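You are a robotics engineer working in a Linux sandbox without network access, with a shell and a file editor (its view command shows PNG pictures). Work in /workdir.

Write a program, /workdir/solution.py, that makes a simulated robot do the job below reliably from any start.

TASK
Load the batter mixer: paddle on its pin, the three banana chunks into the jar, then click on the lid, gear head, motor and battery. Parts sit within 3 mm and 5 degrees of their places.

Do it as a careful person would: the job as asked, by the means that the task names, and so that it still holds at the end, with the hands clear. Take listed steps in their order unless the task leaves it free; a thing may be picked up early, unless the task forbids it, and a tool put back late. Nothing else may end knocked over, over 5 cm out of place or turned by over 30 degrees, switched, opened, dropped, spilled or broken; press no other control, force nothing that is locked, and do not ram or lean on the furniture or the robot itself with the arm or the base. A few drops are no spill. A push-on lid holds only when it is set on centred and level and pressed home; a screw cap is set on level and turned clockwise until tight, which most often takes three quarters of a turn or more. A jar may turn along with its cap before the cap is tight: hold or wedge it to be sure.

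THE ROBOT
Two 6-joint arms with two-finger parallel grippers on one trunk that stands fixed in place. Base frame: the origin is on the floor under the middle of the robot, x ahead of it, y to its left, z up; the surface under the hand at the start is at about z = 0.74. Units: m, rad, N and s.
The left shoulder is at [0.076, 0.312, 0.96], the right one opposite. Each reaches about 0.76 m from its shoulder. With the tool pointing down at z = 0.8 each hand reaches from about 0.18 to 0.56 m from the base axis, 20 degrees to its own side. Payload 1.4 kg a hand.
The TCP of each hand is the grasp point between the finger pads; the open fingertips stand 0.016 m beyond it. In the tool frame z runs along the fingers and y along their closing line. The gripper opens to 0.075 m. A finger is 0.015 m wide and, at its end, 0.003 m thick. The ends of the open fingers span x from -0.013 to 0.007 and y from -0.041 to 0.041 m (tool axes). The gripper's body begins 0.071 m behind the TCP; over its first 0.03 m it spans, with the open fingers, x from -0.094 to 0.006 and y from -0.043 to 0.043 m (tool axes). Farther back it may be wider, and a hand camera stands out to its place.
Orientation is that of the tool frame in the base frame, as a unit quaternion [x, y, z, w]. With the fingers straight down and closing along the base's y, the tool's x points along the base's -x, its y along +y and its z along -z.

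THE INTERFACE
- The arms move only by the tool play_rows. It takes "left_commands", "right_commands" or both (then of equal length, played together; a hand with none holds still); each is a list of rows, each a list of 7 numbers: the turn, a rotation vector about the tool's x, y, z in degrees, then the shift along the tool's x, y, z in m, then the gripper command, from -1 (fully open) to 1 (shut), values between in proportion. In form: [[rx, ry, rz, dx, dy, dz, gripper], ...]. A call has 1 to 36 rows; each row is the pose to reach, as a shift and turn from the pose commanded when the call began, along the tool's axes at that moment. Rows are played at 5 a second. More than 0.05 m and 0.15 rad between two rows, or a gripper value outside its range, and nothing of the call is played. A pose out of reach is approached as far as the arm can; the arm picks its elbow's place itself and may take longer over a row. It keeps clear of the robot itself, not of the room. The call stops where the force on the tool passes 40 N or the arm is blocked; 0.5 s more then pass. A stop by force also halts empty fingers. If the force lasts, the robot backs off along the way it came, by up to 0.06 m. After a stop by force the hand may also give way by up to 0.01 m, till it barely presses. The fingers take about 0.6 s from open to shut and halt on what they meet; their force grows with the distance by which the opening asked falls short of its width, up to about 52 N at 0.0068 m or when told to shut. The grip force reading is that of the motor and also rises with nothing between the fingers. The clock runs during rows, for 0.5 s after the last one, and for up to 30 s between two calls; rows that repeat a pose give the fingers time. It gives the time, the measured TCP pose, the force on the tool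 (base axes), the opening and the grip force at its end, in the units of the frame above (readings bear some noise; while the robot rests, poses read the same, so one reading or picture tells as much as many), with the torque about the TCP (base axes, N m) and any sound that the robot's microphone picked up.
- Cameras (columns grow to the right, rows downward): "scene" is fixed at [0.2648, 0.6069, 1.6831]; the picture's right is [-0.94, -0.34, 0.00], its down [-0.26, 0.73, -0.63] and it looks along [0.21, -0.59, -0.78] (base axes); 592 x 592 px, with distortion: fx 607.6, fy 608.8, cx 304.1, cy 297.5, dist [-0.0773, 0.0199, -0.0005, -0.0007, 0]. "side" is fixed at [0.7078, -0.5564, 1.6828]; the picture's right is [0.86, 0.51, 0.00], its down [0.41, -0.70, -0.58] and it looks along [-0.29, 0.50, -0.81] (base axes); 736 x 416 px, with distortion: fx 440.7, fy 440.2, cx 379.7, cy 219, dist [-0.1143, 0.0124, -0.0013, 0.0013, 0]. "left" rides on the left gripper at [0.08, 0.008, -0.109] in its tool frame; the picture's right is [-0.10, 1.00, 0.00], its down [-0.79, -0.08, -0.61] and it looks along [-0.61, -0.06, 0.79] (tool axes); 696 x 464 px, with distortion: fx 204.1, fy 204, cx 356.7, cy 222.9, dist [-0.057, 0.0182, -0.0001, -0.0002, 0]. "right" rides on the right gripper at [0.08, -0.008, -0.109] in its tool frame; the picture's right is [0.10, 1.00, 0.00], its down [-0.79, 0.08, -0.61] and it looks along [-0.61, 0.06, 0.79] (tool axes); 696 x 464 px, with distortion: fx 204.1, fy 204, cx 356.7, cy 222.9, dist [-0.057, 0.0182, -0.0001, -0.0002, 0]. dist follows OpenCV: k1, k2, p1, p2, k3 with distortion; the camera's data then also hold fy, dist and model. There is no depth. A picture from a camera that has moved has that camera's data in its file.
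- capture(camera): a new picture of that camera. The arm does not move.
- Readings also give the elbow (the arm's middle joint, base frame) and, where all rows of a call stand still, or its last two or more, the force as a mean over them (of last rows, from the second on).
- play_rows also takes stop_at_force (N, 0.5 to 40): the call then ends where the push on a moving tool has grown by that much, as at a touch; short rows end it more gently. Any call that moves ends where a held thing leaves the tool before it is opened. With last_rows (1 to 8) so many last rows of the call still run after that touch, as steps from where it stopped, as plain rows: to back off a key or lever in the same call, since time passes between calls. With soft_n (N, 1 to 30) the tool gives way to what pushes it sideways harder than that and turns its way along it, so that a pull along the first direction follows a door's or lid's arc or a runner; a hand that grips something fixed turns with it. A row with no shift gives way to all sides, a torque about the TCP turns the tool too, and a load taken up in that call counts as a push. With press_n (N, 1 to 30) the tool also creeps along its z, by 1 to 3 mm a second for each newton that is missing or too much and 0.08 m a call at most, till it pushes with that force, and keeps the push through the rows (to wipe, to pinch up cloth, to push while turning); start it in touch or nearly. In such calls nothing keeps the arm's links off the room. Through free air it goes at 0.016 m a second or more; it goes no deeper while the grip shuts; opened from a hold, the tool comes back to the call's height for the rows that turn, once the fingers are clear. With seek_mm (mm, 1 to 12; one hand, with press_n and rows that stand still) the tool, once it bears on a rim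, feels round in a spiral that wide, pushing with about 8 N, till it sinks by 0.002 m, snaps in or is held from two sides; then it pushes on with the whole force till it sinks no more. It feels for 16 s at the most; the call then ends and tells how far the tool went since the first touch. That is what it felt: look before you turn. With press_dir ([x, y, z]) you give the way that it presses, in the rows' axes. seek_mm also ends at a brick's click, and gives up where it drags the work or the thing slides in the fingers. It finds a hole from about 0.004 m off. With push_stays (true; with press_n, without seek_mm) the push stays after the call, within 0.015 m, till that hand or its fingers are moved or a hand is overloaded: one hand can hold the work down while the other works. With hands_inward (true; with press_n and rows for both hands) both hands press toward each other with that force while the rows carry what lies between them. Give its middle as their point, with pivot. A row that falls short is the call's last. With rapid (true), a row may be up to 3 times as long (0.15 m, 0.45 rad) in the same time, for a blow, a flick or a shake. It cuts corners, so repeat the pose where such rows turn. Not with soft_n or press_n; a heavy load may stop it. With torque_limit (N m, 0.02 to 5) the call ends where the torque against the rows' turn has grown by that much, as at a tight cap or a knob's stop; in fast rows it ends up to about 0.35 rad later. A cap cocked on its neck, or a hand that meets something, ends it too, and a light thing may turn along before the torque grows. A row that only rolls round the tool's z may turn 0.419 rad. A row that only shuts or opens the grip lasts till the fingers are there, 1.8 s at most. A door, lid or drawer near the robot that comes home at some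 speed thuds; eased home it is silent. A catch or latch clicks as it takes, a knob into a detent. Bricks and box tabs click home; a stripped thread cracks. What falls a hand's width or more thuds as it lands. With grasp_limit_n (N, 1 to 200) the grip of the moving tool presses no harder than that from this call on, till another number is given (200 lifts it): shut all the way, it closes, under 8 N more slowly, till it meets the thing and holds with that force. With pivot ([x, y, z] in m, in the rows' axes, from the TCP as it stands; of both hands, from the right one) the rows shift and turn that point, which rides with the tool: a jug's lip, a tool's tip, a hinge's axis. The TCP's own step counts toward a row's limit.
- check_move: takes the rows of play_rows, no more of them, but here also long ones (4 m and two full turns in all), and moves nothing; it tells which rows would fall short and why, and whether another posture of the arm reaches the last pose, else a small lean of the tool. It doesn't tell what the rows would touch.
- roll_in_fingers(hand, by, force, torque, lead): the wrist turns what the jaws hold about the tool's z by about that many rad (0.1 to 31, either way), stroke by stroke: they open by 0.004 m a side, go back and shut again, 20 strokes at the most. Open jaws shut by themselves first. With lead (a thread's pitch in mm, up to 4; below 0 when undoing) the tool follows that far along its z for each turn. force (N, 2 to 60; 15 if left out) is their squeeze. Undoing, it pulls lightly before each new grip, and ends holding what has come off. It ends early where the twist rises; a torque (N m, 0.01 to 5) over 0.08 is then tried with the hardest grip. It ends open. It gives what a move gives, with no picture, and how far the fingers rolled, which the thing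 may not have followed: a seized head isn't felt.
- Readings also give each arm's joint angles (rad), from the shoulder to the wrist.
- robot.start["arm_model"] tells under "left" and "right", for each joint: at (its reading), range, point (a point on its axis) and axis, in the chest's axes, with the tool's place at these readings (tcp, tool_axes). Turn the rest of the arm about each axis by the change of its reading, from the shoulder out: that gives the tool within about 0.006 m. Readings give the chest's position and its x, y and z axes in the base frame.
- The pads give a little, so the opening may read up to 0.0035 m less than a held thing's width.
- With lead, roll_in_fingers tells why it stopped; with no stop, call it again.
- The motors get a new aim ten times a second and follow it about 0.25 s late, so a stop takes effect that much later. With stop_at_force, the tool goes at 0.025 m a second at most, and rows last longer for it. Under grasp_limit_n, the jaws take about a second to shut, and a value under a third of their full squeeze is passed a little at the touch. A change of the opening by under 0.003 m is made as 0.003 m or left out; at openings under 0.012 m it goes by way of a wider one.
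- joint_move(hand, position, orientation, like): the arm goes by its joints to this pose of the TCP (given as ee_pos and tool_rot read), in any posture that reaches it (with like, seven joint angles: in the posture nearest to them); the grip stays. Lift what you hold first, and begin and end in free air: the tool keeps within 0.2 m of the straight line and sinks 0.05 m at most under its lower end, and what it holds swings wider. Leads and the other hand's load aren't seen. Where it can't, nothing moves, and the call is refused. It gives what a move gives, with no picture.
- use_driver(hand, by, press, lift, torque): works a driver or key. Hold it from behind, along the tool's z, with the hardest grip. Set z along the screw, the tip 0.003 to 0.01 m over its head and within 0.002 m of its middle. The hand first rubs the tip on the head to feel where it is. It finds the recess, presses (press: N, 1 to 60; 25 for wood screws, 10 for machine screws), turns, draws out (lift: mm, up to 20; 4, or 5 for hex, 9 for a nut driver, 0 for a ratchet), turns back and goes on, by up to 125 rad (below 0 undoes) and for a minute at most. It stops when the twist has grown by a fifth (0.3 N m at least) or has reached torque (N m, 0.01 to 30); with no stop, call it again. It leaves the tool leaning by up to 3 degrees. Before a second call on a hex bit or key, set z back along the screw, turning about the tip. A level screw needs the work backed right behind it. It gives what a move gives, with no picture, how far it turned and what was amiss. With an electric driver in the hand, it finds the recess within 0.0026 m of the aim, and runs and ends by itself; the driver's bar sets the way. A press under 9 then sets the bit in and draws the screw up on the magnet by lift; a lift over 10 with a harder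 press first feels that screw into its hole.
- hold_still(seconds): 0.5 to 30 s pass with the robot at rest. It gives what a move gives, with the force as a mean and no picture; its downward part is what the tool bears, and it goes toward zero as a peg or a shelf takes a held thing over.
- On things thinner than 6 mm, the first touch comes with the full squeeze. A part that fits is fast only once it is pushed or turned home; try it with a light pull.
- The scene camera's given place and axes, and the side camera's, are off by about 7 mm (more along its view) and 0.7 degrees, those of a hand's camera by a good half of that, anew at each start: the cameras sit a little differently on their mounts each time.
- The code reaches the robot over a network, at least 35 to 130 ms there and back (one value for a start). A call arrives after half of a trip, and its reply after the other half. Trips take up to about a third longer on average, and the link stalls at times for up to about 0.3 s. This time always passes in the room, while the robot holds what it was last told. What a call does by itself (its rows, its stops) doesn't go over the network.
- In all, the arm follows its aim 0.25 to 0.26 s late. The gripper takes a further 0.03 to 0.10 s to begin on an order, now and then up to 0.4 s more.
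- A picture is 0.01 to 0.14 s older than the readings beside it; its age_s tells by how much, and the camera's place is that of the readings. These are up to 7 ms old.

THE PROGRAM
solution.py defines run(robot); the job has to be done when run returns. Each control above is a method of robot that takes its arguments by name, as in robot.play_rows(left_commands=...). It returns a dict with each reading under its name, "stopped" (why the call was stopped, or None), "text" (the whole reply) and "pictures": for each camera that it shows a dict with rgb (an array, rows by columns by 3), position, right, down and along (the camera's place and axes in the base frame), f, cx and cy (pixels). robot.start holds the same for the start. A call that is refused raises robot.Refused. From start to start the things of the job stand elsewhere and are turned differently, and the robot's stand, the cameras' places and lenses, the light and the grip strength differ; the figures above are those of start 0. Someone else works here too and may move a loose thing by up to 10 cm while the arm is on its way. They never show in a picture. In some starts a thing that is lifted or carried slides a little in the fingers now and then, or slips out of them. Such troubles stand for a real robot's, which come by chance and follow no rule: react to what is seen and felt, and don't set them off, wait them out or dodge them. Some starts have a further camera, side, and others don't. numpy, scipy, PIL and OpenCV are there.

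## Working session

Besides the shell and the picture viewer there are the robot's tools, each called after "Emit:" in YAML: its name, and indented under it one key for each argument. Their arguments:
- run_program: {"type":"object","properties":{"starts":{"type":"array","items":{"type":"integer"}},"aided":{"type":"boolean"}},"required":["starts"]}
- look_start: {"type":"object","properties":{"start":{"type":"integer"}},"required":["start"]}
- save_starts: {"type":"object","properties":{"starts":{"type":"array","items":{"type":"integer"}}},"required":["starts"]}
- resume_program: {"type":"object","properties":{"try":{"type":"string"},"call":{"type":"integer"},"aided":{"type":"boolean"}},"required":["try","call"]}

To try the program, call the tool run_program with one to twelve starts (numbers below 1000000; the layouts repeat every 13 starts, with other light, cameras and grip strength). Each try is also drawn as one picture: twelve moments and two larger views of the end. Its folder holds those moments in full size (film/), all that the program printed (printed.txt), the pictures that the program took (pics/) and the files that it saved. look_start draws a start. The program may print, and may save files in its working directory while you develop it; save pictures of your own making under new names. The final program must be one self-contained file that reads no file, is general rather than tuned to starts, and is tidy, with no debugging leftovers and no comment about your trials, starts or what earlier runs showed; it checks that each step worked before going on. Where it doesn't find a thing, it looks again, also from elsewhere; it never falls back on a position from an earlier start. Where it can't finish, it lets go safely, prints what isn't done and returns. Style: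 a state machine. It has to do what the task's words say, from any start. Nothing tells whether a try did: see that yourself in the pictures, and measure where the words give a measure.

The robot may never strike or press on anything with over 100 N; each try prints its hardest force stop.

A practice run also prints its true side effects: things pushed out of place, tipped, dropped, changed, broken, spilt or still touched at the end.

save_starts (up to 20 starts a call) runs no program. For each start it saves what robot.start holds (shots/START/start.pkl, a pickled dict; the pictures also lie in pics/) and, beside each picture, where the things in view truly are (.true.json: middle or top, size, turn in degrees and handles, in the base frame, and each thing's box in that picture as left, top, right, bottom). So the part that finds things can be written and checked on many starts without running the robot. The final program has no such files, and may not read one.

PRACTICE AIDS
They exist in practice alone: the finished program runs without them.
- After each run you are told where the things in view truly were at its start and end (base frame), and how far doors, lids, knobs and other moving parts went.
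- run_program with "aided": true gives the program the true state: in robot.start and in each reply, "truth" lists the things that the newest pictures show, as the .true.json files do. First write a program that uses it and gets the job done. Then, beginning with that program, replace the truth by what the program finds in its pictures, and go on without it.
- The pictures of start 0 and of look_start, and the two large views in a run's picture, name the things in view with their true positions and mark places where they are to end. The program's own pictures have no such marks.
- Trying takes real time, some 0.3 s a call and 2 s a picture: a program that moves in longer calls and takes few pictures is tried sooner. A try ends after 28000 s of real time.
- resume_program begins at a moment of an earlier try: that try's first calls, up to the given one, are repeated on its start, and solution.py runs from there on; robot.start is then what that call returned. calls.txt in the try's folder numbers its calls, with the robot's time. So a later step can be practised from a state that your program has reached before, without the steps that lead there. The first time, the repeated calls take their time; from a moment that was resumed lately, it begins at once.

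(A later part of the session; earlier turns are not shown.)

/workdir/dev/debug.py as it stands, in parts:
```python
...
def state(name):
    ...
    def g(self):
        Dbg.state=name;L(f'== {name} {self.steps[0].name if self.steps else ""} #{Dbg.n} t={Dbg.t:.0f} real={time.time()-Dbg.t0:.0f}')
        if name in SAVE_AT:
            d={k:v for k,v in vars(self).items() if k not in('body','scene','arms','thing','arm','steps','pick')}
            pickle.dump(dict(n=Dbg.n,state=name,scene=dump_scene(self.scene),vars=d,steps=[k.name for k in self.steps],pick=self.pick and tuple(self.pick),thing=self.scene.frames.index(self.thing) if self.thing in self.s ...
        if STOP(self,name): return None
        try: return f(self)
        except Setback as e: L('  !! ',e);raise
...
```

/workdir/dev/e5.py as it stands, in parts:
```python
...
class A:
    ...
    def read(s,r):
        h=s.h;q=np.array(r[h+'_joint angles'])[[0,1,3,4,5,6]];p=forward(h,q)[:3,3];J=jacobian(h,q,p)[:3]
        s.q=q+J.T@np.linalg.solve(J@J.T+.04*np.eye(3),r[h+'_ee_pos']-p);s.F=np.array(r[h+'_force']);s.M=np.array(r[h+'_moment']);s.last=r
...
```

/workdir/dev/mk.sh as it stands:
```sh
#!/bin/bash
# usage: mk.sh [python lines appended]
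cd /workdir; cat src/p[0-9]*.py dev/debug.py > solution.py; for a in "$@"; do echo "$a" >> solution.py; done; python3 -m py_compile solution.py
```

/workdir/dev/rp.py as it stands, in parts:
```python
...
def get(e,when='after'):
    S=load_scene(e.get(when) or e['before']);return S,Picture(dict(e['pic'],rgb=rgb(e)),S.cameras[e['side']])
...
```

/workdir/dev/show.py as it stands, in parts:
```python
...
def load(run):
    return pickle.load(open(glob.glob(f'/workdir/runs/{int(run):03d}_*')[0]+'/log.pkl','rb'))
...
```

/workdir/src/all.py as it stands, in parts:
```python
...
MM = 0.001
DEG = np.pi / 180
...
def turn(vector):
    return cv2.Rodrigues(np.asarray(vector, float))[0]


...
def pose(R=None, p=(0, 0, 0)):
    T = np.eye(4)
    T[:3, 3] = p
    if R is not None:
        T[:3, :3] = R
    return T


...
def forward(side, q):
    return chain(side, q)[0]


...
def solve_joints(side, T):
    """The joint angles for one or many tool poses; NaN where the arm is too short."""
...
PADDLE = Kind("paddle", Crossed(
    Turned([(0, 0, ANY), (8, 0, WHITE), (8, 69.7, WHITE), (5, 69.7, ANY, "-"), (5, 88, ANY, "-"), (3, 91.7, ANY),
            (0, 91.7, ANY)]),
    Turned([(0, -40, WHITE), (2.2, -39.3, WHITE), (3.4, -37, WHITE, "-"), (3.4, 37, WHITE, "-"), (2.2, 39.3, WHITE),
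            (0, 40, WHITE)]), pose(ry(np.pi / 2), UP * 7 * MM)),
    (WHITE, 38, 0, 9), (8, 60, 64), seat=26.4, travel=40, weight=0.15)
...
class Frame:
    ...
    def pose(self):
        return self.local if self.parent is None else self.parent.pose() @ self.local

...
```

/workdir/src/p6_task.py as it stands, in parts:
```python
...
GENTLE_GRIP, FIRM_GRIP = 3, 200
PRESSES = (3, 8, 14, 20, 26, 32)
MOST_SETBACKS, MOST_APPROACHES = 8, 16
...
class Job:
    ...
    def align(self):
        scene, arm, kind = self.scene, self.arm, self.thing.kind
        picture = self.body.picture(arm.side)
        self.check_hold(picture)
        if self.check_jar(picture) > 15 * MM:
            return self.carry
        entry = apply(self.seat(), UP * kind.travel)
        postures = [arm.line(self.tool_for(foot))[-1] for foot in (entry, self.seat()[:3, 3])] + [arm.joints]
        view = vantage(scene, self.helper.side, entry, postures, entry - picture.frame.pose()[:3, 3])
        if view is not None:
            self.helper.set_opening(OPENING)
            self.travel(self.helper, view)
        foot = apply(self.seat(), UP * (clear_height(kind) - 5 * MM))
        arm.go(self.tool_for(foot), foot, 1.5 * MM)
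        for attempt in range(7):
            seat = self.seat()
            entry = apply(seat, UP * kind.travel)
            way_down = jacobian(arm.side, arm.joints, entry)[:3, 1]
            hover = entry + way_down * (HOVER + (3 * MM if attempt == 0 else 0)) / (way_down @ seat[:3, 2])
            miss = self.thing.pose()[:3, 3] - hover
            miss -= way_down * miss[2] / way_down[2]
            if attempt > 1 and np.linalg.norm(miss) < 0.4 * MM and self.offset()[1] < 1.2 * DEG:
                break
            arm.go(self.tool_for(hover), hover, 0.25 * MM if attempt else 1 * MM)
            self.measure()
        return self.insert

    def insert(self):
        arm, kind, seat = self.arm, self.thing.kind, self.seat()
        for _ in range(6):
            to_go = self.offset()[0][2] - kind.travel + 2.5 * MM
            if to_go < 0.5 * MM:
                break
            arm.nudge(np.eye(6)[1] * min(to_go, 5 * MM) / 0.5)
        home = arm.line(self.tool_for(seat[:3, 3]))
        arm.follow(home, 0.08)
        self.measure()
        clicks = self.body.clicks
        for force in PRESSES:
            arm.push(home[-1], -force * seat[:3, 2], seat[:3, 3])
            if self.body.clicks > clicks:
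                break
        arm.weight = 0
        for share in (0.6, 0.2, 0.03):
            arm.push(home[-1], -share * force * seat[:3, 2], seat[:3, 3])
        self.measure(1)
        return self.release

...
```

```bash
cd /workdir/dev; cat > a2.py <<'E'
from lib import *
C=pickle.load(open(f'/workdir/runs/{sys.argv[1]}/calls.pkl','rb'))
s=sys.argv[2];prev=None
np.set_printoptions(formatter={'float':lambda x:f'{x:5.2f}'})
for c in C:
    if s+'_commands' in c['k'] and prev is not None and int(sys.argv[3])<=c['n']<=int(sys.argv[4]):
        b=c['before'][s];T0=forward(s,b)
        row=c['k'][s+'_commands'][-1]
        T=T0@pose(turn(np.array(row[:3])*DEG),row[3:6]);aim=solve_joints(s,T);q=c['q'][s];q0=prev['q'][s]
        print(c['n'],len(c['k'][s+'_commands']),'push',(aim-q0)/DEG,'moved',(q-q0)/DEG,'lag',(aim-q)/DEG)
    prev=c
E
OMP_NUM_THREADS=1 python3 a2.py 013_start1 left 23 113
```

```text
25 4 push [ 0.66  0.20  2.00 -2.13  0.28  0.75] moved [ 0.41  0.08  0.58 -0.61  0.01  0.11] lag [ 0.24  0.12  1.43 -1.52  0.27  0.64]
26 1 push [ 0.17  0.06  2.01 -1.99  0.60  0.82] moved [-0.01 -0.00  0.98 -0.56  0.17  0.17] lag [ 0.18  0.06  1.03 -1.43  0.42  0.65]
27 7 push [-0.28  2.54  6.11 -8.34 -0.44 -0.06] moved [-0.16  1.50  4.86 -6.90 -0.00  0.23] lag [-0.12  1.04  1.25 -1.44 -0.43 -0.29]
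28 1 push [-0.08  0.71  1.70 -1.77 -0.65 -0.55] moved [ 0.01  0.02  0.25 -0.04 -0.00  0.00] lag [-0.10  0.69  1.45 -1.73 -0.65 -0.56]
29 1 push [-0.07  0.47  1.70 -2.04 -0.83 -0.76] moved [-0.03 -0.00  1.10 -0.79 -0.11 -0.29] lag [-0.04  0.47  0.60 -1.25 -0.73 -0.47]
30 1 push [-0.02  0.31 -1.37  0.79 -0.90 -0.33] moved [-0.02 -0.07  0.00 -0.02 -0.16 -0.00] lag [ 0.00  0.38 -1.37  0.81 -0.73 -0.33]
31 1 push [ 0.00  0.84 -2.01  1.07 -0.82 -0.23] moved [-0.00  0.04 -0.36  0.14 -0.11 -0.00] lag [ 0.00  0.80 -1.65  0.94 -0.71 -0.23]
32 1 push [ 0.00  0.55 -2.00  1.18 -0.49 -0.16] moved [ 0.02 -0.01 -1.23  0.66 -0.01  0.00] lag [-0.02  0.56 -0.77  0.51 -0.49 -0.16]
33 1 push [-0.01  0.82  1.17 -1.12 -0.34 -0.11] moved [-0.06  0.08  0.22 -0.10 -0.02  0.00] lag [ 0.05  0.74  0.94 -1.02 -0.33 -0.12]
34 1 push [ 0.03  0.50  1.40 -1.25 -0.42 -0.08] moved [ 0.02 -0.01  0.59 -0.38 -0.01  0.00] lag [ 0.02  0.52  0.82 -0.87 -0.41 -0.08]
37 5 push [-0.51 -2.01  3.56 -3.73 -0.75 -0.08] moved [-0.18 -0.27  2.28 -2.08 -0.37 -0.01] lag [-0.34 -1.74  1.28 -1.64 -0.39 -0.07]
38 1 push [-0.23 -2.17  1.75 -2.21  0.47 -0.05] moved [ 0.03 -0.21  0.51 -0.64  0.22  0.00] lag [-0.27 -1.96  1.24 -1.57  0.25 -0.05]
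39 1 push [-0.19 -2.22  0.86 -1.13  0.18 -0.04] moved [ 0.03 -0.02  0.01 -0.04 -0.01  0.00] lag [-0.21 -2.20  0.85 -1.09  0.18 -0.04]
40 1 push [-0.15 -2.44  0.58  0.51  0.42 -0.03] moved [ 0.02 -0.82  0.10  0.05  0.05  0.00] lag [-0.17 -1.61  0.48  0.45  0.36 -0.03]
41 1 push [-0.12  1.06  0.33 -0.84  0.44 -0.02] moved [ 0.05  0.01  0.16 -0.08  0.23 -0.00] lag [-0.16  1.05  0.17 -0.77  0.21 -0.02]
42 1 push [-0.40  1.45  0.11 -0.95 -0.70 -0.01] moved [-0.09  0.05  0.05 -0.09 -0.11 -0.00] lag [-0.32  1.40  0.06 -0.86 -0.59 -0.01]
43 1 push [-0.22  1.77 -0.93  0.53 -0.71 -0.01] moved [ 0.02  0.27 -0.02  0.01 -0.01  0.00] lag [-0.24  1.49 -0.91  0.52 -0.71 -0.01]
44 1 push [-0.17  1.64 -1.08  0.60 -0.79 -0.01] moved [ 0.02  0.07 -0.03  0.08 -0.00  0.00] lag [-0.18  1.56 -1.05  0.52 -0.78 -0.01]
45 1 push [-0.13  1.08 -0.75 -0.89 -0.55 -0.01] moved [-0.03  0.09  0.01 -0.10 -0.11 -0.00] lag [-0.10  0.99 -0.75 -0.79 -0.44 -0.00]
46 1 push [-0.07  0.68 -0.54 -0.89 -0.31 -0.00] moved [-0.01 -0.01 -0.01  0.00  0.00 -0.00] lag [-0.06  0.69 -0.53 -0.89 -0.31 -0.00]
47 1 push [-0.04  0.47 -0.39 -0.98 -0.22 -0.00] moved [ 0.05 -0.03 -0.02  0.00  0.10  0.00] lag [-0.09  0.50 -0.37 -0.99 -0.32 -0.01]
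48 1 push [-0.06  0.33 -0.27 -1.07 -0.22 -0.00] moved [ 0.03  0.00 -0.00 -0.00  0.01 -0.00] lag [-0.09  0.33 -0.27 -1.06 -0.23 -0.00]
49 1 push [-0.06  0.21 -0.20 -1.14 -0.16 -0.00] moved [ 0.00 -0.01 -0.00  0.00  0.00 -0.00] lag [-0.06  0.22 -0.20 -1.14 -0.16 -0.00]
52 1 push [-0.44 -1.18  0.98 -1.66 -0.70 -0.00] moved [-0.21 -0.05  0.01 -0.31 -0.28 -0.00] lag [-0.23 -1.13  0.97 -1.35 -0.42  0.00]
53 1 push [-0.16 -1.32  1.41 -1.62 -0.58  0.00] moved [ 0.02  0.01  0.58 -0.29 -0.01  0.00] lag [-0.18 -1.32  0.83 -1.33 -0.57 -0.00]
54 1 push [-0.13 -1.52  0.57 -1.41 -0.69 -0.00] moved [-0.03 -0.02  0.10 -0.31 -0.43  0.01] lag [-0.10 -1.50  0.46 -1.10 -0.26 -0.01]
55 1 push [-0.07 -1.69  0.31  0.54  0.52 -0.00] moved [ 0.06  0.00  0.00 -0.11  0.02 -0.00] lag [-0.13 -1.69  0.31  0.65  0.50 -0.00]
56 1 push [-0.09 -1.88  0.21  0.82  0.77 -0.00] moved [-0.03 -0.04 -0.01  0.40  0.01 -0.00] lag [-0.06 -1.84  0.22  0.42  0.77  0.00]
57 1 push [-0.04 -2.00  0.14 -0.89  0.98  0.00] moved [-0.05 -0.50  0.07 -0.04  0.15 -0.11] lag [ 0.01 -1.50  0.07 -0.84  0.82  0.11]
58 1 push [ 0.01  0.88  0.04 -1.02  0.58  0.49] moved [-0.01  0.11  0.14 -0.21  0.00  0.11] lag [ 0.02  0.78 -0.10 -0.80  0.57  0.37]
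59 1 push [ 0.01  0.93 -1.01  0.64  0.40  0.26] moved [ 0.01  0.01 -0.02  0.09 -0.00  0.00] lag [ 0.00  0.92 -0.99  0.55  0.41  0.26]
60 1 push [ 0.00  1.07 -1.24  0.66  0.28  0.18] moved [ 0.09  0.02 -0.01  0.00  0.12 -0.00] lag [-0.09  1.05 -1.23  0.66  0.16  0.18]
61 1 push [-0.06  1.18 -1.47  0.77  0.42  0.13] moved [-0.04  0.00 -0.00 -0.00 -0.10 -0.00] lag [-0.02  1.17 -1.47  0.77  0.52  0.13]
62 1 push [-0.02  1.30 -1.71  0.88  0.60  0.09] moved [-0.01  0.01 -0.00 -0.00  0.00 -0.00] lag [-0.00  1.29 -1.71  0.89  0.59  0.09]
63 1 push [-0.00  0.89 -1.95  1.06  0.42  0.07] moved [ 0.06 -0.01 -0.38  0.19  0.10  0.00] lag [-0.07  0.90 -1.57  0.87  0.32  0.06]
66 4 push [-0.46 -1.46  1.75 -1.92 -0.72 -0.05] moved [-0.14 -0.04  0.79 -0.42 -0.39 -0.00] lag [-0.32 -1.42  0.96 -1.50 -0.32 -0.05]
67 1 push [-0.22 -1.59  1.18 -1.95  0.55 -0.04] moved [ 0.03  0.01  0.01 -0.16  0.22  0.00] lag [-0.25 -1.60  1.16 -1.79  0.33 -0.04]
68 1 push [-0.18 -1.78  1.37 -2.10  0.43 -0.03] moved [-0.02 -0.07  0.72 -0.92  0.06 -0.00] lag [-0.15 -1.71  0.65 -1.19  0.37 -0.02]
69 1 push [-0.11 -1.83 -1.11  0.87  0.26 -0.02] moved [ 0.00 -0.06  0.01 -0.01 -0.00  0.00] lag [-0.11 -1.77 -1.12  0.88  0.26 -0.02]
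70 1 push [-0.08 -1.26 -1.50  1.26  0.18 -0.01] moved [ 0.00  0.04 -0.71  0.53 -0.06  0.00] lag [-0.08 -1.30 -0.78  0.74  0.24 -0.01]
71 1 push [-0.05 -0.93  0.72 -0.81  0.17 -0.01] moved [ 0.02  0.04 -0.07  0.13 -0.00  0.00] lag [-0.07 -0.97  0.80 -0.94  0.17 -0.01]
72 1 push [-0.05 -1.11  1.05 -1.05  0.43 -0.01] moved [ 0.05 -0.00  0.00  0.00  0.08 -0.01] lag [-0.10 -1.11  1.05 -1.05  0.35 -0.00]
73 1 push [-0.07 -1.25  1.30 -1.16  0.46 -0.00] moved [ 0.00 -0.01  0.01  0.01 -0.00  0.00] lag [-0.07 -1.24  1.29 -1.17  0.46 -0.00]
74 1 push [-0.05 -1.38  1.54 -1.29  0.58 -0.00] moved [-0.04 -0.03  0.54 -0.01 -0.02  0.01] lag [-0.01 -1.35  1.00 -1.28  0.60 -0.01]
75 1 push [-0.00 -0.96 -0.93 -1.45  0.42 -0.00] moved [ 0.00 -0.01  0.00 -0.05 -0.00  0.00] lag [-0.01 -0.95 -0.93 -1.40  0.42 -0.01]
76 1 push [-0.01 -0.68 -1.13 -1.52  0.50 -0.00] moved [ 0.01 -0.01 -0.32 -0.03 -0.00  0.00] lag [-0.01 -0.68 -0.80 -1.50  0.50 -0.00]
77 1 push [-0.01 -0.49 -0.58 -1.08  0.58 -0.00] moved [ 0.09  0.00 -0.00 -0.00  0.12 -0.00] lag [-0.10 -0.49 -0.57 -1.07  0.46 -0.00]
78 1 push [-0.42 -0.36 -0.41 -0.78 -0.57 -0.00] moved [-0.13 -0.00 -0.01 -0.00 -0.17 -0.00] lag [-0.29 -0.36 -0.41 -0.78 -0.40  0.00]
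81 1 push [-0.20 -1.17  0.77 -1.02  0.45  0.00] moved [-0.01 -0.02  0.14 -0.09  0.06 -0.00] lag [-0.19 -1.15  0.63 -0.93  0.39  0.00]
82 1 push [-0.13 -1.36  0.43 -0.68  0.27  0.00] moved [ 0.05  0.00  0.26 -0.02 -0.01  0.00] lag [-0.18 -1.36  0.17 -0.66  0.29 -0.00]
83 1 push [-0.12 -1.57  0.11 -1.00  0.48 -0.00] moved [-0.02 -0.02  0.03 -0.19  0.01 -0.00] lag [-0.10 -1.55  0.07 -0.81  0.47 -0.00]
84 1 push [-0.07 -1.75  0.04 -0.93  0.55 -0.00] moved [ 0.01 -0.01 -0.00 -0.06  0.11  0.00] lag [-0.08 -1.74  0.04 -0.88  0.44 -0.00]
85 1 push [-0.06 -1.93  0.02 -0.96  0.31 -0.00] moved [ 0.06 -0.18  0.03  0.01 -0.02  0.00] lag [-0.11 -1.76 -0.01 -0.97  0.33 -0.00]
86 1 push [-0.08 -1.25 -0.02 -1.11  0.48 -0.00] moved [-0.04 -0.15  0.04 -0.26  0.01 -0.00] lag [-0.04 -1.10 -0.06 -0.85  0.47 -0.00]
87 1 push [-0.03 -0.79 -0.90  0.75  0.33 -0.00] moved [ 0.06  0.00  0.01  0.01  0.13 -0.00] lag [-0.09 -0.79 -0.91  0.74  0.20  0.00]
88 1 push [-0.41 -0.57 -1.09  1.02 -0.63  0.00] moved [-0.15  0.01 -0.02  0.26 -0.25  0.01] lag [-0.26 -0.58 -1.07  0.76 -0.38 -0.00]
89 1 push [-0.18 -0.42 -0.76 -0.88 -0.46 -0.00] moved [-0.00 -0.00  0.01  0.12  0.00 -0.00] lag [-0.18 -0.42 -0.76 -1.00 -0.46 -0.00]
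90 1 push [-0.12 -0.31 -0.93 -0.73 -0.54 -0.00] moved [ 0.03  0.02 -0.07  0.03  0.02 -0.01] lag [-0.16 -0.33 -0.85 -0.76 -0.56  0.00]
91 1 push [-0.11 -0.25 -0.61 -0.95 -0.39  0.00] moved [ 0.00  0.01 -0.01 -0.01 -0.00  0.00] lag [-0.11 -0.26 -0.60 -0.94 -0.39  0.00]
92 1 push [-0.08 -0.20 -0.43 -1.11 -0.27  0.00] moved [ 0.07  0.00 -0.02 -0.01  0.09  0.01] lag [-0.15 -0.20 -0.42 -1.09 -0.37 -0.00]
95 1 push [-0.10 -0.16  0.73 -1.55 -0.26 -0.00] moved [ 0.04  0.03 -0.00 -0.19  0.02 -0.01] lag [-0.14 -0.19  0.74 -1.36 -0.28  0.00]
96 1 push [-0.10 -0.15  0.94 -1.68 -0.19  0.00] moved [ 0.02 -0.00  0.03 -0.20 -0.00  0.00] lag [-0.12 -0.15  0.91 -1.48 -0.19  0.00]
97 1 push [-0.08 -0.12  1.09 -1.64  0.42  0.00] moved [ 0.02 -0.02  0.25 -0.20  0.11  0.00] lag [-0.10 -0.10  0.84 -1.44  0.31 -0.00]
100 1 push [-0.07 -1.07  0.58  0.53  0.22 -0.00] moved [-0.08 -0.00  0.32  0.03 -0.01  0.00] lag [ 0.01 -1.07  0.26  0.50  0.23 -0.00]
101 1 push [ 0.01 -1.19  0.17 -1.02 -0.54 -0.00] moved [ 0.06 -0.07  0.06 -0.03 -0.10 -0.00] lag [-0.06 -1.12  0.11 -0.99 -0.44  0.00]
102 1 push [-0.04 -0.80 -0.91 -1.11 -0.31  0.00] moved [ 0.07 -0.03  0.07 -0.08  0.01 -0.00] lag [-0.11 -0.77 -0.99 -1.03 -0.32  0.00]
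103 1 push [-0.08 -0.56 -1.22 -0.75  0.51  0.00] moved [-0.05  0.03 -0.04 -0.01  0.10  0.01] lag [-0.03 -0.59 -1.17 -0.74  0.42 -0.00]
104 1 push [-0.02 -0.43 -1.37 -0.82  0.29 -0.00] moved [-0.00  0.02 -0.17 -0.00  0.00 -0.00] lag [-0.02 -0.45 -1.20 -0.82  0.29 -0.00]
105 1 push [-0.01 -0.33 -0.85 -0.95  0.20 -0.00] moved [ 0.08  0.03 -0.10 -0.00  0.12 -0.00] lag [-0.09 -0.36 -0.75 -0.95  0.08  0.00]
106 1 push [-0.40 -0.27 -0.54 -0.70 -0.62  0.00] moved [-0.20 -0.02  0.03 -0.08 -0.24  0.00] lag [-0.20 -0.25 -0.56 -0.61 -0.38 -0.00]
107 1 push [-0.14 -0.19 -0.41 -0.46 -0.55 -0.00] moved [-0.01  0.01  0.01  0.00  0.00 -0.00] lag [-0.14 -0.20 -0.41 -0.46 -0.55 -0.00]
108 1 push [-0.09 -0.16 -0.30 -0.36 -0.75 -0.00] moved [ 0.03  0.00 -0.00 -0.00 -0.18  0.00] lag [-0.12 -0.16 -0.30 -0.35 -0.57 -0.00]
111 1 push [-0.08  1.10 -0.22 -0.28 -0.40 -0.00] moved [ 0.02  0.03  0.06 -0.05 -0.12  0.00] lag [-0.10  1.08 -0.28 -0.22 -0.28 -0.00]
112 1 push [-0.07  1.52 -0.21 -0.19 -0.19 -0.00] moved [-0.04  0.06 -0.00 -0.00  0.01 -0.00] lag [-0.03  1.47 -0.21 -0.19 -0.20  0.00]
113 1 push [-0.02  1.87 -0.16 -0.16 -0.14  0.00] moved [ 0.10  0.40  0.02  0.02  0.01 -0.00] lag [-0.12  1.47 -0.18 -0.18 -0.15  0.00]
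```

```bash
cd /workdir; python3 - <<'E'
import re
p='src/p6_task.py';s=open(p).read()
s=s.replace("""        for force in PRESSES:
            arm.push""","""        for force in PRESSES[:2] if kind is PADDLE else PRESSES:
            arm.push""")
s=s.replace("PRESSES = (3, 8, 14, 20, 26, 32)","PRESSES = (3, 6, 10, 14, 18, 22, 25, 28)")
s=s.replace("np.linalg.norm(miss) < 0.4 * MM","np.linalg.norm(miss) < 0.7 * MM").replace("0.25 * MM if attempt else 1 * MM","0.45 * MM if attempt else 1 * MM")
open(p,'w').write(s)
E
ls runs/013_start1/*.pkl; dev/mk.sh "RESUME='/workdir/runs/013_start1/state110_insert.pkl'" "STOP=lambda job,name: name=='choose' and len(job.steps)==3"
```

```text
runs/013_start1/calls.pkl
runs/013_start1/pics.pkl
runs/013_start1/state110_insert.pkl
runs/013_start1/state20_carry.pkl
runs/013_start1/state6_choose.pkl
```

Emit:
resume_program:
  try: "013_start1"
  call: 110
  aided: true

```text
start 1: the program ran to its end; ended at 110 s after 0 calls; force stops 0; side effects: mixer paddle is still touched; picture: runs/014_start1/film.png
truly, at the start (base frame, m): mixer jar middle [0.54, 0.006, 0.804], turned 0.0 degrees; mixing paddle middle [0.492, 0.187, 0.8], turned -16.0 degrees; banana chunk middle [0.494, 0.343, 0.772], turned -91.0 degrees; banana chunk middle [0.488, 0.285, 0.772], turned -41.0 degrees; banana chunk middle [0.543, 0.309, 0.772], turned 9.0 degrees; splash lid middle [0.46, -0.296, 0.771], turned -91.0 degrees; gear head middle [0.49, -0.434, 0.776], turned 25.0 degrees; motor unit middle [0.592, -0.184, 0.777], turned 142.0 degrees; battery pack middle [0.591, -0.367, 0.772], turned 159.0 degrees; banana saucer middle [0.509, 0.312, 0.76], turned -91.0 degrees
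truly, at the end (base frame, m): mixer jar middle [0.54, 0.006, 0.804], turned 0.0 degrees; mixing paddle middle [0.541, 0.005, 0.869], turned -32.0 degrees; banana chunk middle [0.494, 0.343, 0.772], turned -91.0 degrees; banana chunk middle [0.488, 0.285, 0.772], turned -41.0 degrees; banana chunk middle [0.543, 0.309, 0.772], turned 9.0 degrees; splash lid middle [0.46, -0.296, 0.771], turned -91.0 degrees; gear head middle [0.49, -0.434, 0.776], turned 25.0 degrees; motor unit middle [0.589, -0.186, 0.777], turned -130.0 degrees; battery pack middle [0.591, -0.367, 0.772], turned 159.0 degrees; mixer board middle [0.519, -0.013, 0.762], turned -91.0 degrees; mixer leaflet middle [0.769, 0.032, 0.873], turned -90.0 degrees; banana saucer middle [0.509, 0.312, 0.76], turned -91.0 degrees
  ~~~~~~~~~~~^^^^^^^^^^^^^^^^^^^^^^^^^^^^^^^^^^^^^^^^^^^^^^^^^^^^^^^^^^^^^^^^^^^^^^^^^^^^^^^^^^^^^^^^^^^^^^^^^^^^^^^^^^^^^^^^^^^^^^^^^^^^^^^^^^^^^^^^^^^^^^^^^^^^^^^^^^^^^^^^^^^^^^^^^^^^^^^^^^^^^^^^^^^^^^^^^^^^^^^^^^^^^^^^^^^^^^^^^^^^^^^^^^^^^^^^^^^^^^^^^^^^^^^^^^^^^^^^^^^^^^^^^^^^^^^^^^^^^^^^^^^^^^^^^^^^^^^^^^^^^^^^^^^^^^^^^^^^^^^^^^^^^^^^^^^^^^^^^^^^^^^^^^^^^^^^^^^^^^^^^^^^^^^^^^^^^^^^^^^^^^^^^^^
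_pickle.PicklingError: Can't pickle <class '<run_path>.Job'>: import of module '<run_path>' failed

left to do 8 calls 110 real 0
```

```bash
cd /workdir; sed -i "s/('body','scene','arms','thing','arm','steps','pick')/('body','scene','arms','thing','arm','steps','pick','survey')/" dev/debug.py; dev/mk.sh "RESUME='/workdir/runs/013_start1/state110_insert.pkl'" "STOP=lambda job,name: name=='choose' and len(job.steps)==3"
```

```text
(no output)
```

Emit:
resume_program:
  try: "013_start1"
  call: 110
  aided: true

```text
start 1: the program ran to its end; ended at 154 s after 34 calls; force stops 0; side effects: banana chunk broken; banana chunk is still touched; picture: runs/015_start1/film.png
truly, at the start (base frame, m): mixer jar middle [0.54, 0.006, 0.804], turned 0.0 degrees; mixing paddle middle [0.492, 0.187, 0.8], turned -16.0 degrees; banana chunk middle [0.494, 0.343, 0.772], turned -91.0 degrees; banana chunk middle [0.488, 0.285, 0.772], turned -41.0 degrees; banana chunk middle [0.543, 0.309, 0.772], turned 9.0 degrees; splash lid middle [0.46, -0.296, 0.771], turned -91.0 degrees; gear head middle [0.49, -0.434, 0.776], turned 25.0 degrees; motor unit middle [0.592, -0.184, 0.777], turned 142.0 degrees; battery pack middle [0.591, -0.367, 0.772], turned 159.0 degrees; banana saucer middle [0.509, 0.312, 0.76], turned -91.0 degrees
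truly, at the end (base frame, m): mixer jar middle [0.541, 0.006, 0.804], turned 0.0 degrees; mixing paddle middle [0.541, 0.006, 0.827], turned -31.0 degrees; banana chunk middle [0.494, 0.343, 0.772], turned -91.0 degrees; banana chunk middle [0.488, 0.285, 0.802], turned -41.0 degrees; banana chunk middle [0.543, 0.309, 0.772], turned 9.0 degrees; splash lid middle [0.46, -0.296, 0.771], turned -91.0 degrees; gear head middle [0.49, -0.434, 0.776], turned 25.0 degrees; motor unit middle [0.589, -0.186, 0.777], turned -130.0 degrees; battery pack middle [0.591, -0.367, 0.772], turned 159.0 degrees; banana saucer middle [0.509, 0.312, 0.76], turned -91.0 degrees; mixer board middle [0.519, -0.013, 0.762], turned -91.0 degrees; mixer leaflet middle [0.769, 0.032, 0.873], turned -90.0 degrees
Setback: the banana chunk has left the fingers
Not done: banana chunk, banana chunk, banana chunk, lid, gear head, motor, battery
left to do 7 calls 144 real 59
```

```bash
cd /workdir; cat runs/015_start1/log.txt | cut -c1-200
```

```text
== insert paddle #110 t=0 real=0
   #111 l n1 F[-1.4  0.9  0.2] w14.9 g59.9 off [ 0.02 -1.58 42.28] tilt 0.1 
   #112 l n1 F[-2.6  1.3  0.5] w14.9 g59.6 off [ 0.07 -1.19 41.77] tilt 0.2 
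   #113 l n1 F[-3.2  1.   0.7] w14.9 g60.2 off [-1.44 -1.27 37.7 ] tilt 0.6 
   #114 l n17 F[ 0.4 -1.1  2.9] w14.9 g59.9 off [ 0.69 -0.11  5.6 ] tilt 0.1 
  pic0 #115 left TRUE d[ 1. -1.] foot33 tilt0 jar[0.54, 0.006, 0.804]
     hold q0.51 slid 0.2mm 0.1deg w14.9 off [ 0.66 -0.11  5.62] tilt 0.2
     jar ok 0.60 e[1.9 5.2 0.8] tl0/0 
  pic1 #116 right TRUE d[ 1. -1.] foot33 tilt0 jar[0.54, 0.006, 0.804]
     jar ok 0.67 e[2.  5.  0.8] tl0/0 
     paddle ok 0.35  off [ 0.5  -0.55  7.16] tilt 0.3
   #117 l n3 F[ 0.2 -1.   6.1] w14.9 g60.4 off [-0.88  0.19 -0.  ] tilt 0.3 
   #118 l n3 F[ 2.1 -1.8  9.7] w14.9 g60.0 off [-1.3   0.13 -1.18] tilt 0.3 
   #119 l n3 F[-2.3 -0.1  5.9] w14.9 g59.9 off [-1.26  0.23 -0.39] tilt 0.3 
   #120 l n3 F[ 4.9 -2.4  4.4] w14.9 g59.9 off [ 0.07 -0.86  0.93] tilt 0.2 
   #121 l n3 F[ 1.7 -1.3  2. ] w14.9 g59.7 off [-0.07 -1.44  1.59] tilt 0.2 
  pic2 #122 left TRUE d[0. 0.] foot27 tilt0 jar[0.541, 0.006, 0.804]
     hold q0.46 slid 0.5mm 0.4deg w14.9 off [-0.   -1.55  1.67] tilt 0.2
     jar ok 0.59 e[0.  4.4 0.8] tl0/0 
  pic3 #123 right TRUE d[0. 0.] foot27 tilt0 jar[0.541, 0.006, 0.804]
     jar ok 0.66 e[1.  5.  0.8] tl0/0 
     paddle ok 0.31  off [0.24 0.23 1.22] tilt 0.5
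== release paddle #123 t=124 real=29
   #124 l n1 F[ 3.3 -2.1  1.6] w36.0 g0.1 off [0.24 0.23 1.22] tilt 0.5 
   #125 l n8 F[ 6.2 -3.4 -0.1] w36.0 g0.2 off [0.24 0.23 1.22] tilt 0.5 
  pic4 #126 left TRUE d[0. 0.] foot27 tilt0 jar[0.541, 0.006, 0.804]
     jar ok 0.66 e[0.6 5.1 0.8] tl0/0 
     paddle ok 0.43  off [0.08 0.42 0.57] tilt 0.1
  pic5 #127 right TRUE d[0. 0.] foot27 tilt0 jar[0.541, 0.006, 0.804]
     jar ok 0.67 e[1.  5.  0.8] tl0/0 
     paddle ok 0.45  off [0.38 0.32 0.78] tilt 0.0
   #128 r n13 F[ 0.5  2.  -2.7] w74.9 g0.1 off [0.38 0.32 0.78] tilt 0.0 
   #129 l n13 F[ 4.4 -0.9  1.4] w36.0 g0.0 off [0.38 0.32 0.78] tilt 0.0 
== choose banana chunk #129 t=135 real=39
== approach banana chunk #129 t=135 real=39
     pick left c0.0 th40 sk0 h20 staged=False q[  2.1  29.  127.7 -17.9  91.6   1.4]
  pic6 #132 left 
     jar ok 0.67 e[1.2 5.1 0.8] tl0/0 
     find banana chunk 0.79 e[ 0.6  4.9 -0.8] tl1/0
     pick left c0.0 th40 sk0 h20 staged=False q[  1.9  29.8 126.7 -17.6  91.8   1.3]
== grasp banana chunk #132 t=140 real=43
     settle 3 calls [-0.4  0.3 -1.2] lag [-0.2  0.6 -0.2  1.2  0.2 -0.1]
  pic7 #137 left 
     banana chunk ok 0.73 e[ 0.9  5.2 -1. ] tl1/0 
     settle 2 calls [-0.8 -0.5 -0.2] lag [-0.2  0.7 -0.   0.9 -0.4  0. ]
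  pic8 #141 left 
     banana chunk ok 0.65 e[ 0.8  5.4 -0.9] tl1/0 
  pic9 #144 left 
  !!  the banana chunk has left the fingers
== recover banana chunk #144 t=154 real=59
== give_up banana chunk #144 t=154 real=59
```

```bash
cd /workdir/dev; cat > a3.py <<'E'
from lib import *
C=pickle.load(open(f'/workdir/runs/{sys.argv[1]}/calls.pkl','rb'))
for c in C:
    if int(sys.argv[2])<=c['n']<=int(sys.argv[3]):
        s='left' if 'left_commands' in c['k'] or c['k'].get('hand')=='left' else 'right'
        r=c['r'];print(c['n'],c['state'],s,r['time'],len(c['k'].get(s+'_commands',[])),'grip cmd',c['k'].get(s+'_commands',[[0]])[-1][-1],{k:v for k,v in c['k'].items() if 'commands' not in k},'w',r[s+'_grip_width'],'g',r[s+'_grip_force'],'F',r[s+'_force'],r[s+'_ee_pos'],[l for l in r['text'].split('\n') if not l.startswith(('left','right','time','chest','truth'))])
E
OMP_NUM_THREADS=1 python3 a3.py 015_start1 130 144; SC=2 BOX="(200,150,520,400)" COLS=3 python3 rp.py 015_start1:7,8,9
```

```text
130 approach left 136.6 1 grip cmd -0.30133333333333345 {} w 0.049 g 0.2 F [0.0, -0.3, -0.7] [0.3939, 0.292, 0.9731] []
131 approach left 139.5 11 grip cmd -0.30133333333333345 {} w 0.049 g 0.1 F [0.9, 1.1, 2.5] [0.4467, 0.2786, 0.848] []
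133 grasp left 143.3 12 grip cmd -0.30133333333333345 {} w 0.049 g 0.0 F [-5.1, 0.4, 2.4] [0.4892, 0.2834, 0.7866] []
134 grasp left 144.1 1 grip cmd -0.30133333333333345 {} w 0.049 g 0.0 F [-2.3, -0.5, 2.8] [0.4924, 0.2835, 0.7882] []
135 grasp left 144.9 1 grip cmd -0.30133333333333345 {} w 0.049 g 0.0 F [-1.6, 0.5, 1.3] [0.4926, 0.2835, 0.7883] []
136 grasp left 145.7 1 grip cmd -0.30133333333333345 {} w 0.049 g 0.2 F [-1.5, 0.8, 0.1] [0.4906, 0.2834, 0.7867] []
138 grasp left 147.3 4 grip cmd -0.30133333333333345 {} w 0.049 g 0.1 F [-1.2, -0.6, 3.0] [0.4908, 0.2847, 0.7862] []
139 grasp left 148.3 1 grip cmd -0.30133333333333345 {} w 0.049 g 0.1 F [-0.9, 0.3, 3.2] [0.4919, 0.2859, 0.7859] []
140 grasp left 149.1 1 grip cmd -0.30133333333333345 {} w 0.049 g 0.1 F [0.8, -0.9, 1.1] [0.4912, 0.2857, 0.7852] []
142 grasp left 151.5 1 grip cmd 1.0 {'grasp_limit_n': 3} w 0.0252 g 11.4 F [0.0, -0.8, 0.8] [0.491, 0.2858, 0.785] []
143 grasp left 154.1 7 grip cmd 1.0 {} w 0.0214 g 6.2 F [0.4, 0.8, -4.0] [0.491, 0.2853, 0.817] []
```

View /tmp/s.png

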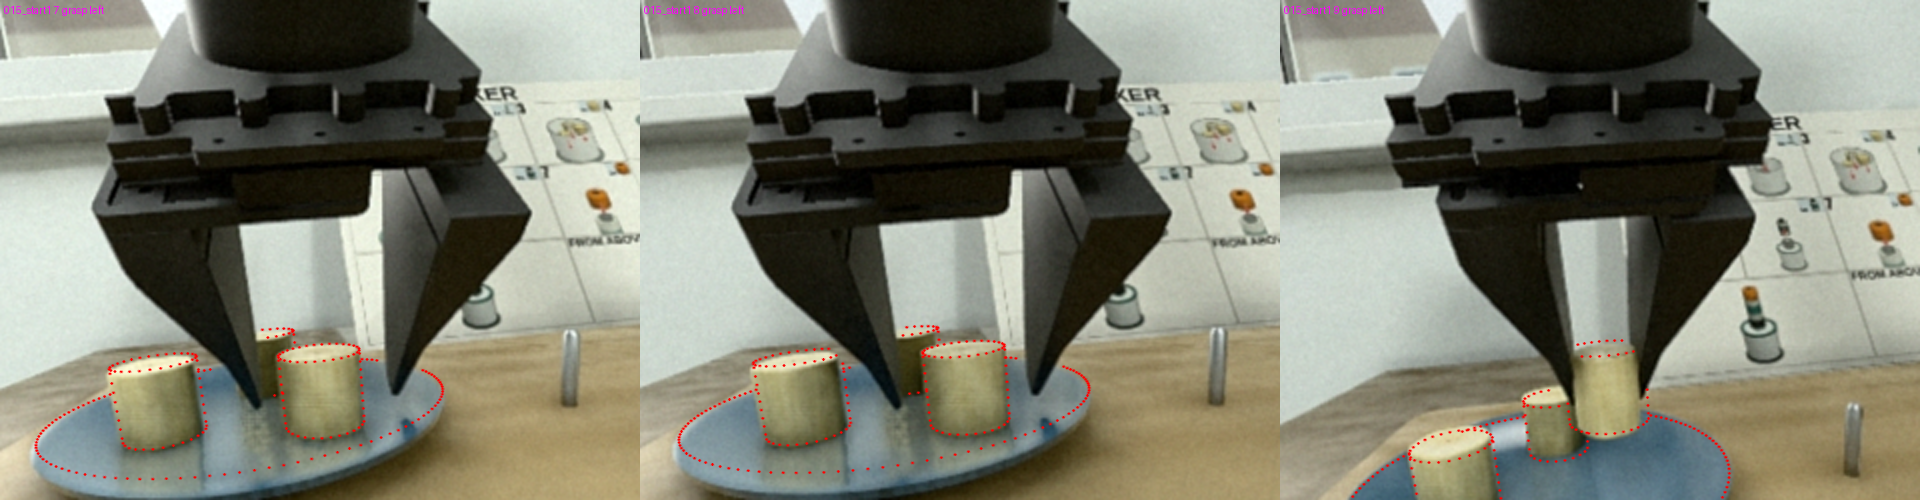

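```bash
cd /workdir; sed -n '138,146p' runs/015_start1/calls.txt; grep -h -A12 '"banana chunk"' shots/1/pics/*left.true.json | tr -d ' \n' | head -c 600; cat > solution.py <<'E'
def run(robot):
    def to(w,**k):
        r=robot.play_rows(left_commands=[[0,0,0,0,0,0,1-2*w/75]],**k)
        r2=robot.hold_still(seconds=0.5)
        print(w,k,r['time'],r['left_grip_width'],r['left_grip_force'],r2['left_grip_width'],r2['left_grip_force'])
    to(35,grasp_limit_n=3)
    for w in (30,29,28.5,28,27.5,27):
        to(w);to(34)
E
```

```text
138 147.3 s play_rows
139 148.3 s play_rows
140 149.1 s play_rows
141 149.2 s capture
142 151.5 s play_rows
143 154.1 s play_rows
144 154.2 s capture
{"time_s":0.0,"things":[{"name":"mixerjar","centre":[0.54,0.006,0.804],"size":[0.116,0.116,0.1],"yaw":0.0,"tilt":0,"foot_top_z":[0.754,0.854],"box":[160,242,233,303]},{"name":"mixingpaddle","centre":[0.492,0.187,0.8],"size":[0.08,0.016,0.092],"yaw":-16.0,"tilt":0,"foot_top_z":[0.754,0.846],"box":[248,228,269,268]},{"name":"bananachunk","centre":[0.494,0.343,0.772],"size":[0.029,0.028,0.027],"yaw":-91.0,"tilt":0,"foot_top_z":[0.759,0.786],"box":[318,232,332,249]},{"name":"bananachunk","centre":[0.488,0.285,0.772],"size":[0.029,0.028,0.027],"yaw":-41.0,"tilt":0,"foot_top_z":[0.759,0.786]},{"name
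```

Emit:
resume_program:
  try: "015_start1"
  call: 141

```text
start 1: the program ran to its end; ended at 177 s after 26 calls; force stops 0; side effects: none; picture: runs/016_start1/film.png
truly, at the start (base frame, m): mixer jar middle [0.54, 0.006, 0.804], turned 0.0 degrees; mixing paddle middle [0.492, 0.187, 0.8], turned -16.0 degrees; banana chunk middle [0.494, 0.343, 0.772], turned -91.0 degrees; banana chunk middle [0.488, 0.285, 0.772], turned -41.0 degrees; banana chunk middle [0.543, 0.309, 0.772], turned 9.0 degrees; splash lid middle [0.46, -0.296, 0.771], turned -91.0 degrees; gear head middle [0.49, -0.434, 0.776], turned 25.0 degrees; motor unit middle [0.592, -0.184, 0.777], turned 142.0 degrees; battery pack middle [0.591, -0.367, 0.772], turned 159.0 degrees; banana saucer middle [0.509, 0.312, 0.76], turned -91.0 degrees
truly, at the end (base frame, m): mixer jar middle [0.541, 0.006, 0.804], turned 0.0 degrees; mixing paddle middle [0.541, 0.006, 0.827], turned -31.0 degrees; banana chunk middle [0.494, 0.343, 0.772], turned -91.0 degrees; banana chunk middle [0.488, 0.285, 0.772], turned -40.0 degrees; banana chunk middle [0.543, 0.309, 0.772], turned 9.0 degrees; splash lid middle [0.46, -0.296, 0.771], turned -91.0 degrees; gear head middle [0.49, -0.434, 0.776], turned 25.0 degrees; motor unit middle [0.589, -0.186, 0.777], turned -130.0 degrees; battery pack middle [0.591, -0.367, 0.772], turned 159.0 degrees; banana saucer middle [0.509, 0.312, 0.76], turned -91.0 degrees; mixer board middle [0.519, -0.013, 0.762], turned -91.0 degrees; mixer leaflet middle [0.769, 0.032, 0.873], turned -90.0 degrees
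35 {'grasp_limit_n': 3} 150.6 0.036 0.0 0.036 0.1
30 {} 152.8 0.029 0.1 0.029 0.1
34 {} 154.9 0.0341 0.0 0.0341 0.0
29 {} 156.8 0.03 0.1 0.03 0.0
34 {} 159.2 0.0341 0.1 0.0341 0.1
28.5 {} 161.4 0.0271 1.3 0.0271 1.4
34 {} 163.5 0.0343 0.1 0.0343 0.1
28 {} 165.6 0.0274 0.8 0.0274 0.8
34 {} 167.5 0.0343 0.1 0.0343 0.0
27.5 {} 169.6 0.0276 0.6 0.0276 1.3
34 {} 171.7 0.0336 0.1 0.0336 0.1
27 {} 173.8 0.0269 2.1 0.0269 2.6
34 {} 176.0 0.0338 0.0 0.0338 0.2
```

```bash
cd /workdir; cat > solution.py <<'E'
def run(robot):
    def to(w,**k):
        r=robot.play_rows(left_commands=[[0,0,0,0,0,0,1-2*w/75]],**k)
        if w<29.9: r2=robot.hold_still(seconds=0.5);print(round(w,1),r['left_grip_width'],r['left_grip_force'],r2['left_grip_width'],r2['left_grip_force'],end=' | ')
        else: print('(',r['left_grip_width'],')',end='')
    for w in (28.5,28,27.5,27,26.6,26.2,25.8,25.4,25,24.6,24.2,23.8):
        to(max(w+3.5,30));to(w)
E
```

```text
(no output)
```

Emit:
resume_program:
  try: "015_start1"
  call: 141

```text
start 1: the program ran to its end; ended at 188 s after 36 calls; force stops 0; side effects: banana chunk broken; picture: runs/017_start1/film.png
truly, at the start (base frame, m): mixer jar middle [0.54, 0.006, 0.804], turned 0.0 degrees; mixing paddle middle [0.492, 0.187, 0.8], turned -16.0 degrees; banana chunk middle [0.494, 0.343, 0.772], turned -91.0 degrees; banana chunk middle [0.488, 0.285, 0.772], turned -41.0 degrees; banana chunk middle [0.543, 0.309, 0.772], turned 9.0 degrees; splash lid middle [0.46, -0.296, 0.771], turned -91.0 degrees; gear head middle [0.49, -0.434, 0.776], turned 25.0 degrees; motor unit middle [0.592, -0.184, 0.777], turned 142.0 degrees; battery pack middle [0.591, -0.367, 0.772], turned 159.0 degrees; banana saucer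 middle [0.509, 0.312, 0.76], turned -91.0 degrees
truly, at the end (base frame, m): mixer jar middle [0.541, 0.006, 0.804], turned 0.0 degrees; mixing paddle middle [0.541, 0.006, 0.827], turned -31.0 degrees; banana chunk middle [0.494, 0.343, 0.772], turned -91.0 degrees; banana chunk middle [0.488, 0.285, 0.772], turned -42.0 degrees; banana chunk middle [0.543, 0.309, 0.772], turned 9.0 degrees; splash lid middle [0.46, -0.296, 0.771], turned -91.0 degrees; gear head middle [0.49, -0.434, 0.776], turned 25.0 degrees; motor unit middle [0.589, -0.186, 0.777], turned -130.0 degrees; battery pack middle [0.591, -0.367, 0.772], turned 159.0 degrees; banana saucer middle [0.509, 0.312, 0.76], turned -91.0 degrees; mixer board middle [0.519, -0.013, 0.762], turned -91.0 degrees; mixer leaflet middle [0.769, 0.032, 0.873], turned -90.0 degrees
( 0.0319 )28.5 0.029 0.1 0.029 0.0 | ( 0.0319 )28 0.0281 0.2 0.0281 0.1 | ( 0.031 )27.5 0.0259 5.3 0.0259 5.0 | ( 0.031 )27 0.0271 1.6 0.0271 1.7 | ( 0.0302 )26.6 0.0266 2.4 0.0266 3.4 | ( 0.0295 )26.2 0.0257 7.2 0.0257 6.8 | ( 0.0295 )25.8 0.0262 4.3 0.0262 4.4 | ( 0.0302 )25.4 0.0259 4.8 0.0259 4.9 | ( 0.03 )25 0.0252 13.8 0.0245 0.1 | ( 0.0295 )24.6 0.0245 0.0 0.0245 0.0 | ( 0.0295 )24.2 0.0245 0.1 0.0245 0.0 | ( 0.0295 )23.8 0.0235 0.0 0.0235 0.1 |
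```

```bash
cd /workdir; cat > solution.py <<'E'
def run(robot):
    def to(w,n=1,**k):
        r=robot.play_rows(right_commands=[[0,0,0,0,0,0,1-2*w/75]]*n,**k)
        return round(r['right_grip_width']*1000,1)
    for lim in (200,3):
        to(60,grasp_limit_n=lim)
        print('limit',lim)
        for d in (3,3.3,3.6,4,4.5,5,5.5,6,6.5,7,8,9,10,12,15,20):
            out=[]
            for rep in range(3 if lim==200 else 1):
                to(60);a=to(27+d);b=to(27);out.append((round(a-27-d,1),round(b-27,1)))
            print(d,out,end='; ')
E
```

```text
(no output)
```

Emit:
resume_program:
  try: "015_start1"
  call: 141

```text
start 1: the program ran to its end; ended at 372 s after 194 calls; force stops 0; side effects: mixer saucer is still touched; picture: runs/018_start1/film.png
truly, at the start (base frame, m): mixer jar middle [0.54, 0.006, 0.804], turned 0.0 degrees; mixing paddle middle [0.492, 0.187, 0.8], turned -16.0 degrees; banana chunk middle [0.494, 0.343, 0.772], turned -91.0 degrees; banana chunk middle [0.488, 0.285, 0.772], turned -41.0 degrees; banana chunk middle [0.543, 0.309, 0.772], turned 9.0 degrees; splash lid middle [0.46, -0.296, 0.771], turned -91.0 degrees; gear head middle [0.49, -0.434, 0.776], turned 25.0 degrees; motor unit middle [0.592, -0.184, 0.777], turned 142.0 degrees; battery pack middle [0.591, -0.367, 0.772], turned 159.0 degrees; banana saucer middle [0.509, 0.312, 0.76], turned -91.0 degrees
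truly, at the end (base frame, m): mixer jar middle [0.541, 0.006, 0.804], turned 0.0 degrees; mixing paddle middle [0.541, 0.006, 0.827], turned -31.0 degrees; banana chunk middle [0.494, 0.343, 0.772], turned -91.0 degrees; banana chunk middle [0.489, 0.284, 0.772], turned -41.0 degrees; banana chunk middle [0.543, 0.309, 0.772], turned 9.0 degrees; splash lid middle [0.46, -0.296, 0.771], turned -91.0 degrees; gear head middle [0.491, -0.434, 0.776], turned 25.0 degrees; motor unit middle [0.589, -0.186, 0.777], turned -130.0 degrees; battery pack middle [0.591, -0.367, 0.772], turned 159.0 degrees; banana saucer middle [0.509, 0.312, 0.76], turned -91.0 degrees; mixer board middle [0.519, -0.013, 0.762], turned -91.0 degrees; mixer leaflet middle [0.769, 0.032, 0.873], turned -90.0 degrees
limit 200
3 [(0.0, -0.1), (0.0, -0.1), (0.0, -0.1)]; 3.3 [(-0.3, -0.1), (-0.3, -0.1), (-0.3, -0.1)]; 3.6 [(0.4, -0.1), (0.4, -0.1), (0.4, -0.1)]; 4 [(0.0, -0.1), (0.0, -0.1), (0.0, -0.1)]; 4.5 [(0.4, -0.1), (0.4, -0.1), (0.4, -0.1)]; 5 [(-0.1, -0.1), (-0.1, -0.1), (-0.1, -0.1)]; 5.5 [(-0.6, -0.1), (-0.6, -0.1), (-0.6, -0.1)]; 6 [(0.1, -0.1), (0.1, -0.1), (0.1, -0.1)]; 6.5 [(0.6, -0.1), (0.6, -0.1), (0.6, -0.1)]; 7 [(0.1, -0.1), (0.1, -0.1), (0.1, -0.1)]; 8 [(0.0, -0.1), (0.0, -0.1), (0.0, -0.1)]; 9 [(0.0, -0.1), (0.0, -0.1), (0.0, -0.1)]; 10 [(0.0, -0.1), (0.0, -0.1), (0.0, -0.1)]; 12 [(-0.1, -0.1), (-0.1, -0.1), (-0.1, -0.1)]; 15 [(0.0, -0.1), (0.0, -0.1), (0.0, -0.1)]; 20 [(0.0, -0.1), (0.0, -0.1), (0.0, -0.1)]; limit 3
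3 [(-1.0, 1.1)]; 3.3 [(-0.3, -1.1)]; 3.6 [(-0.6, -1.1)]; 4 [(-2.0, -1.1)]; 4.5 [(0.4, -2.0)]; 5 [(-0.1, -2.0)]; 5.5 [(-0.6, -2.0)]; 6 [(-1.1, -2.0)]; 6.5 [(-1.6, -2.0)]; 7 [(-2.1, -0.8)]; 8 [(-1.9, -0.1)]; 9 [(0.0, -0.1)]; 10 [(-2.0, 0.6)]; 12 [(-1.3, 0.6)]; 15 [(-1.2, 0.6)]; 20 [(-0.2, 0.6)];
```

```bash
cd /workdir; cat runs/018_start1/printed.txt
```

```text
limit 200
3 [(0.0, -0.1), (0.0, -0.1), (0.0, -0.1)]; 3.3 [(-0.3, -0.1), (-0.3, -0.1), (-0.3, -0.1)]; 3.6 [(0.4, -0.1), (0.4, -0.1), (0.4, -0.1)]; 4 [(0.0, -0.1), (0.0, -0.1), (0.0, -0.1)]; 4.5 [(0.4, -0.1), (0.4, -0.1), (0.4, -0.1)]; 5 [(-0.1, -0.1), (-0.1, -0.1), (-0.1, -0.1)]; 5.5 [(-0.6, -0.1), (-0.6, -0.1), (-0.6, -0.1)]; 6 [(0.1, -0.1), (0.1, -0.1), (0.1, -0.1)]; 6.5 [(0.6, -0.1), (0.6, -0.1), (0.6, -0.1)]; 7 [(0.1, -0.1), (0.1, -0.1), (0.1, -0.1)]; 8 [(0.0, -0.1), (0.0, -0.1), (0.0, -0.1)]; 9 [(0.0, -0.1), (0.0, -0.1), (0.0, -0.1)]; 10 [(0.0, -0.1), (0.0, -0.1), (0.0, -0.1)]; 12 [(-0.1, -0.1), (-0.1, -0.1), (-0.1, -0.1)]; 15 [(0.0, -0.1), (0.0, -0.1), (0.0, -0.1)]; 20 [(0.0, -0.1), (0.0, -0.1), (0.0, -0.1)]; limit 3
3 [(-1.0, 1.1)]; 3.3 [(-0.3, -1.1)]; 3.6 [(-0.6, -1.1)]; 4 [(-2.0, -1.1)]; 4.5 [(0.4, -2.0)]; 5 [(-0.1, -2.0)]; 5.5 [(-0.6, -2.0)]; 6 [(-1.1, -2.0)]; 6.5 [(-1.6, -2.0)]; 7 [(-2.1, -0.8)]; 8 [(-1.9, -0.1)]; 9 [(0.0, -0.1)]; 10 [(-2.0, 0.6)]; 12 [(-1.3, 0.6)]; 15 [(-1.2, 0.6)]; 20 [(-0.2, 0.6)]; 
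```

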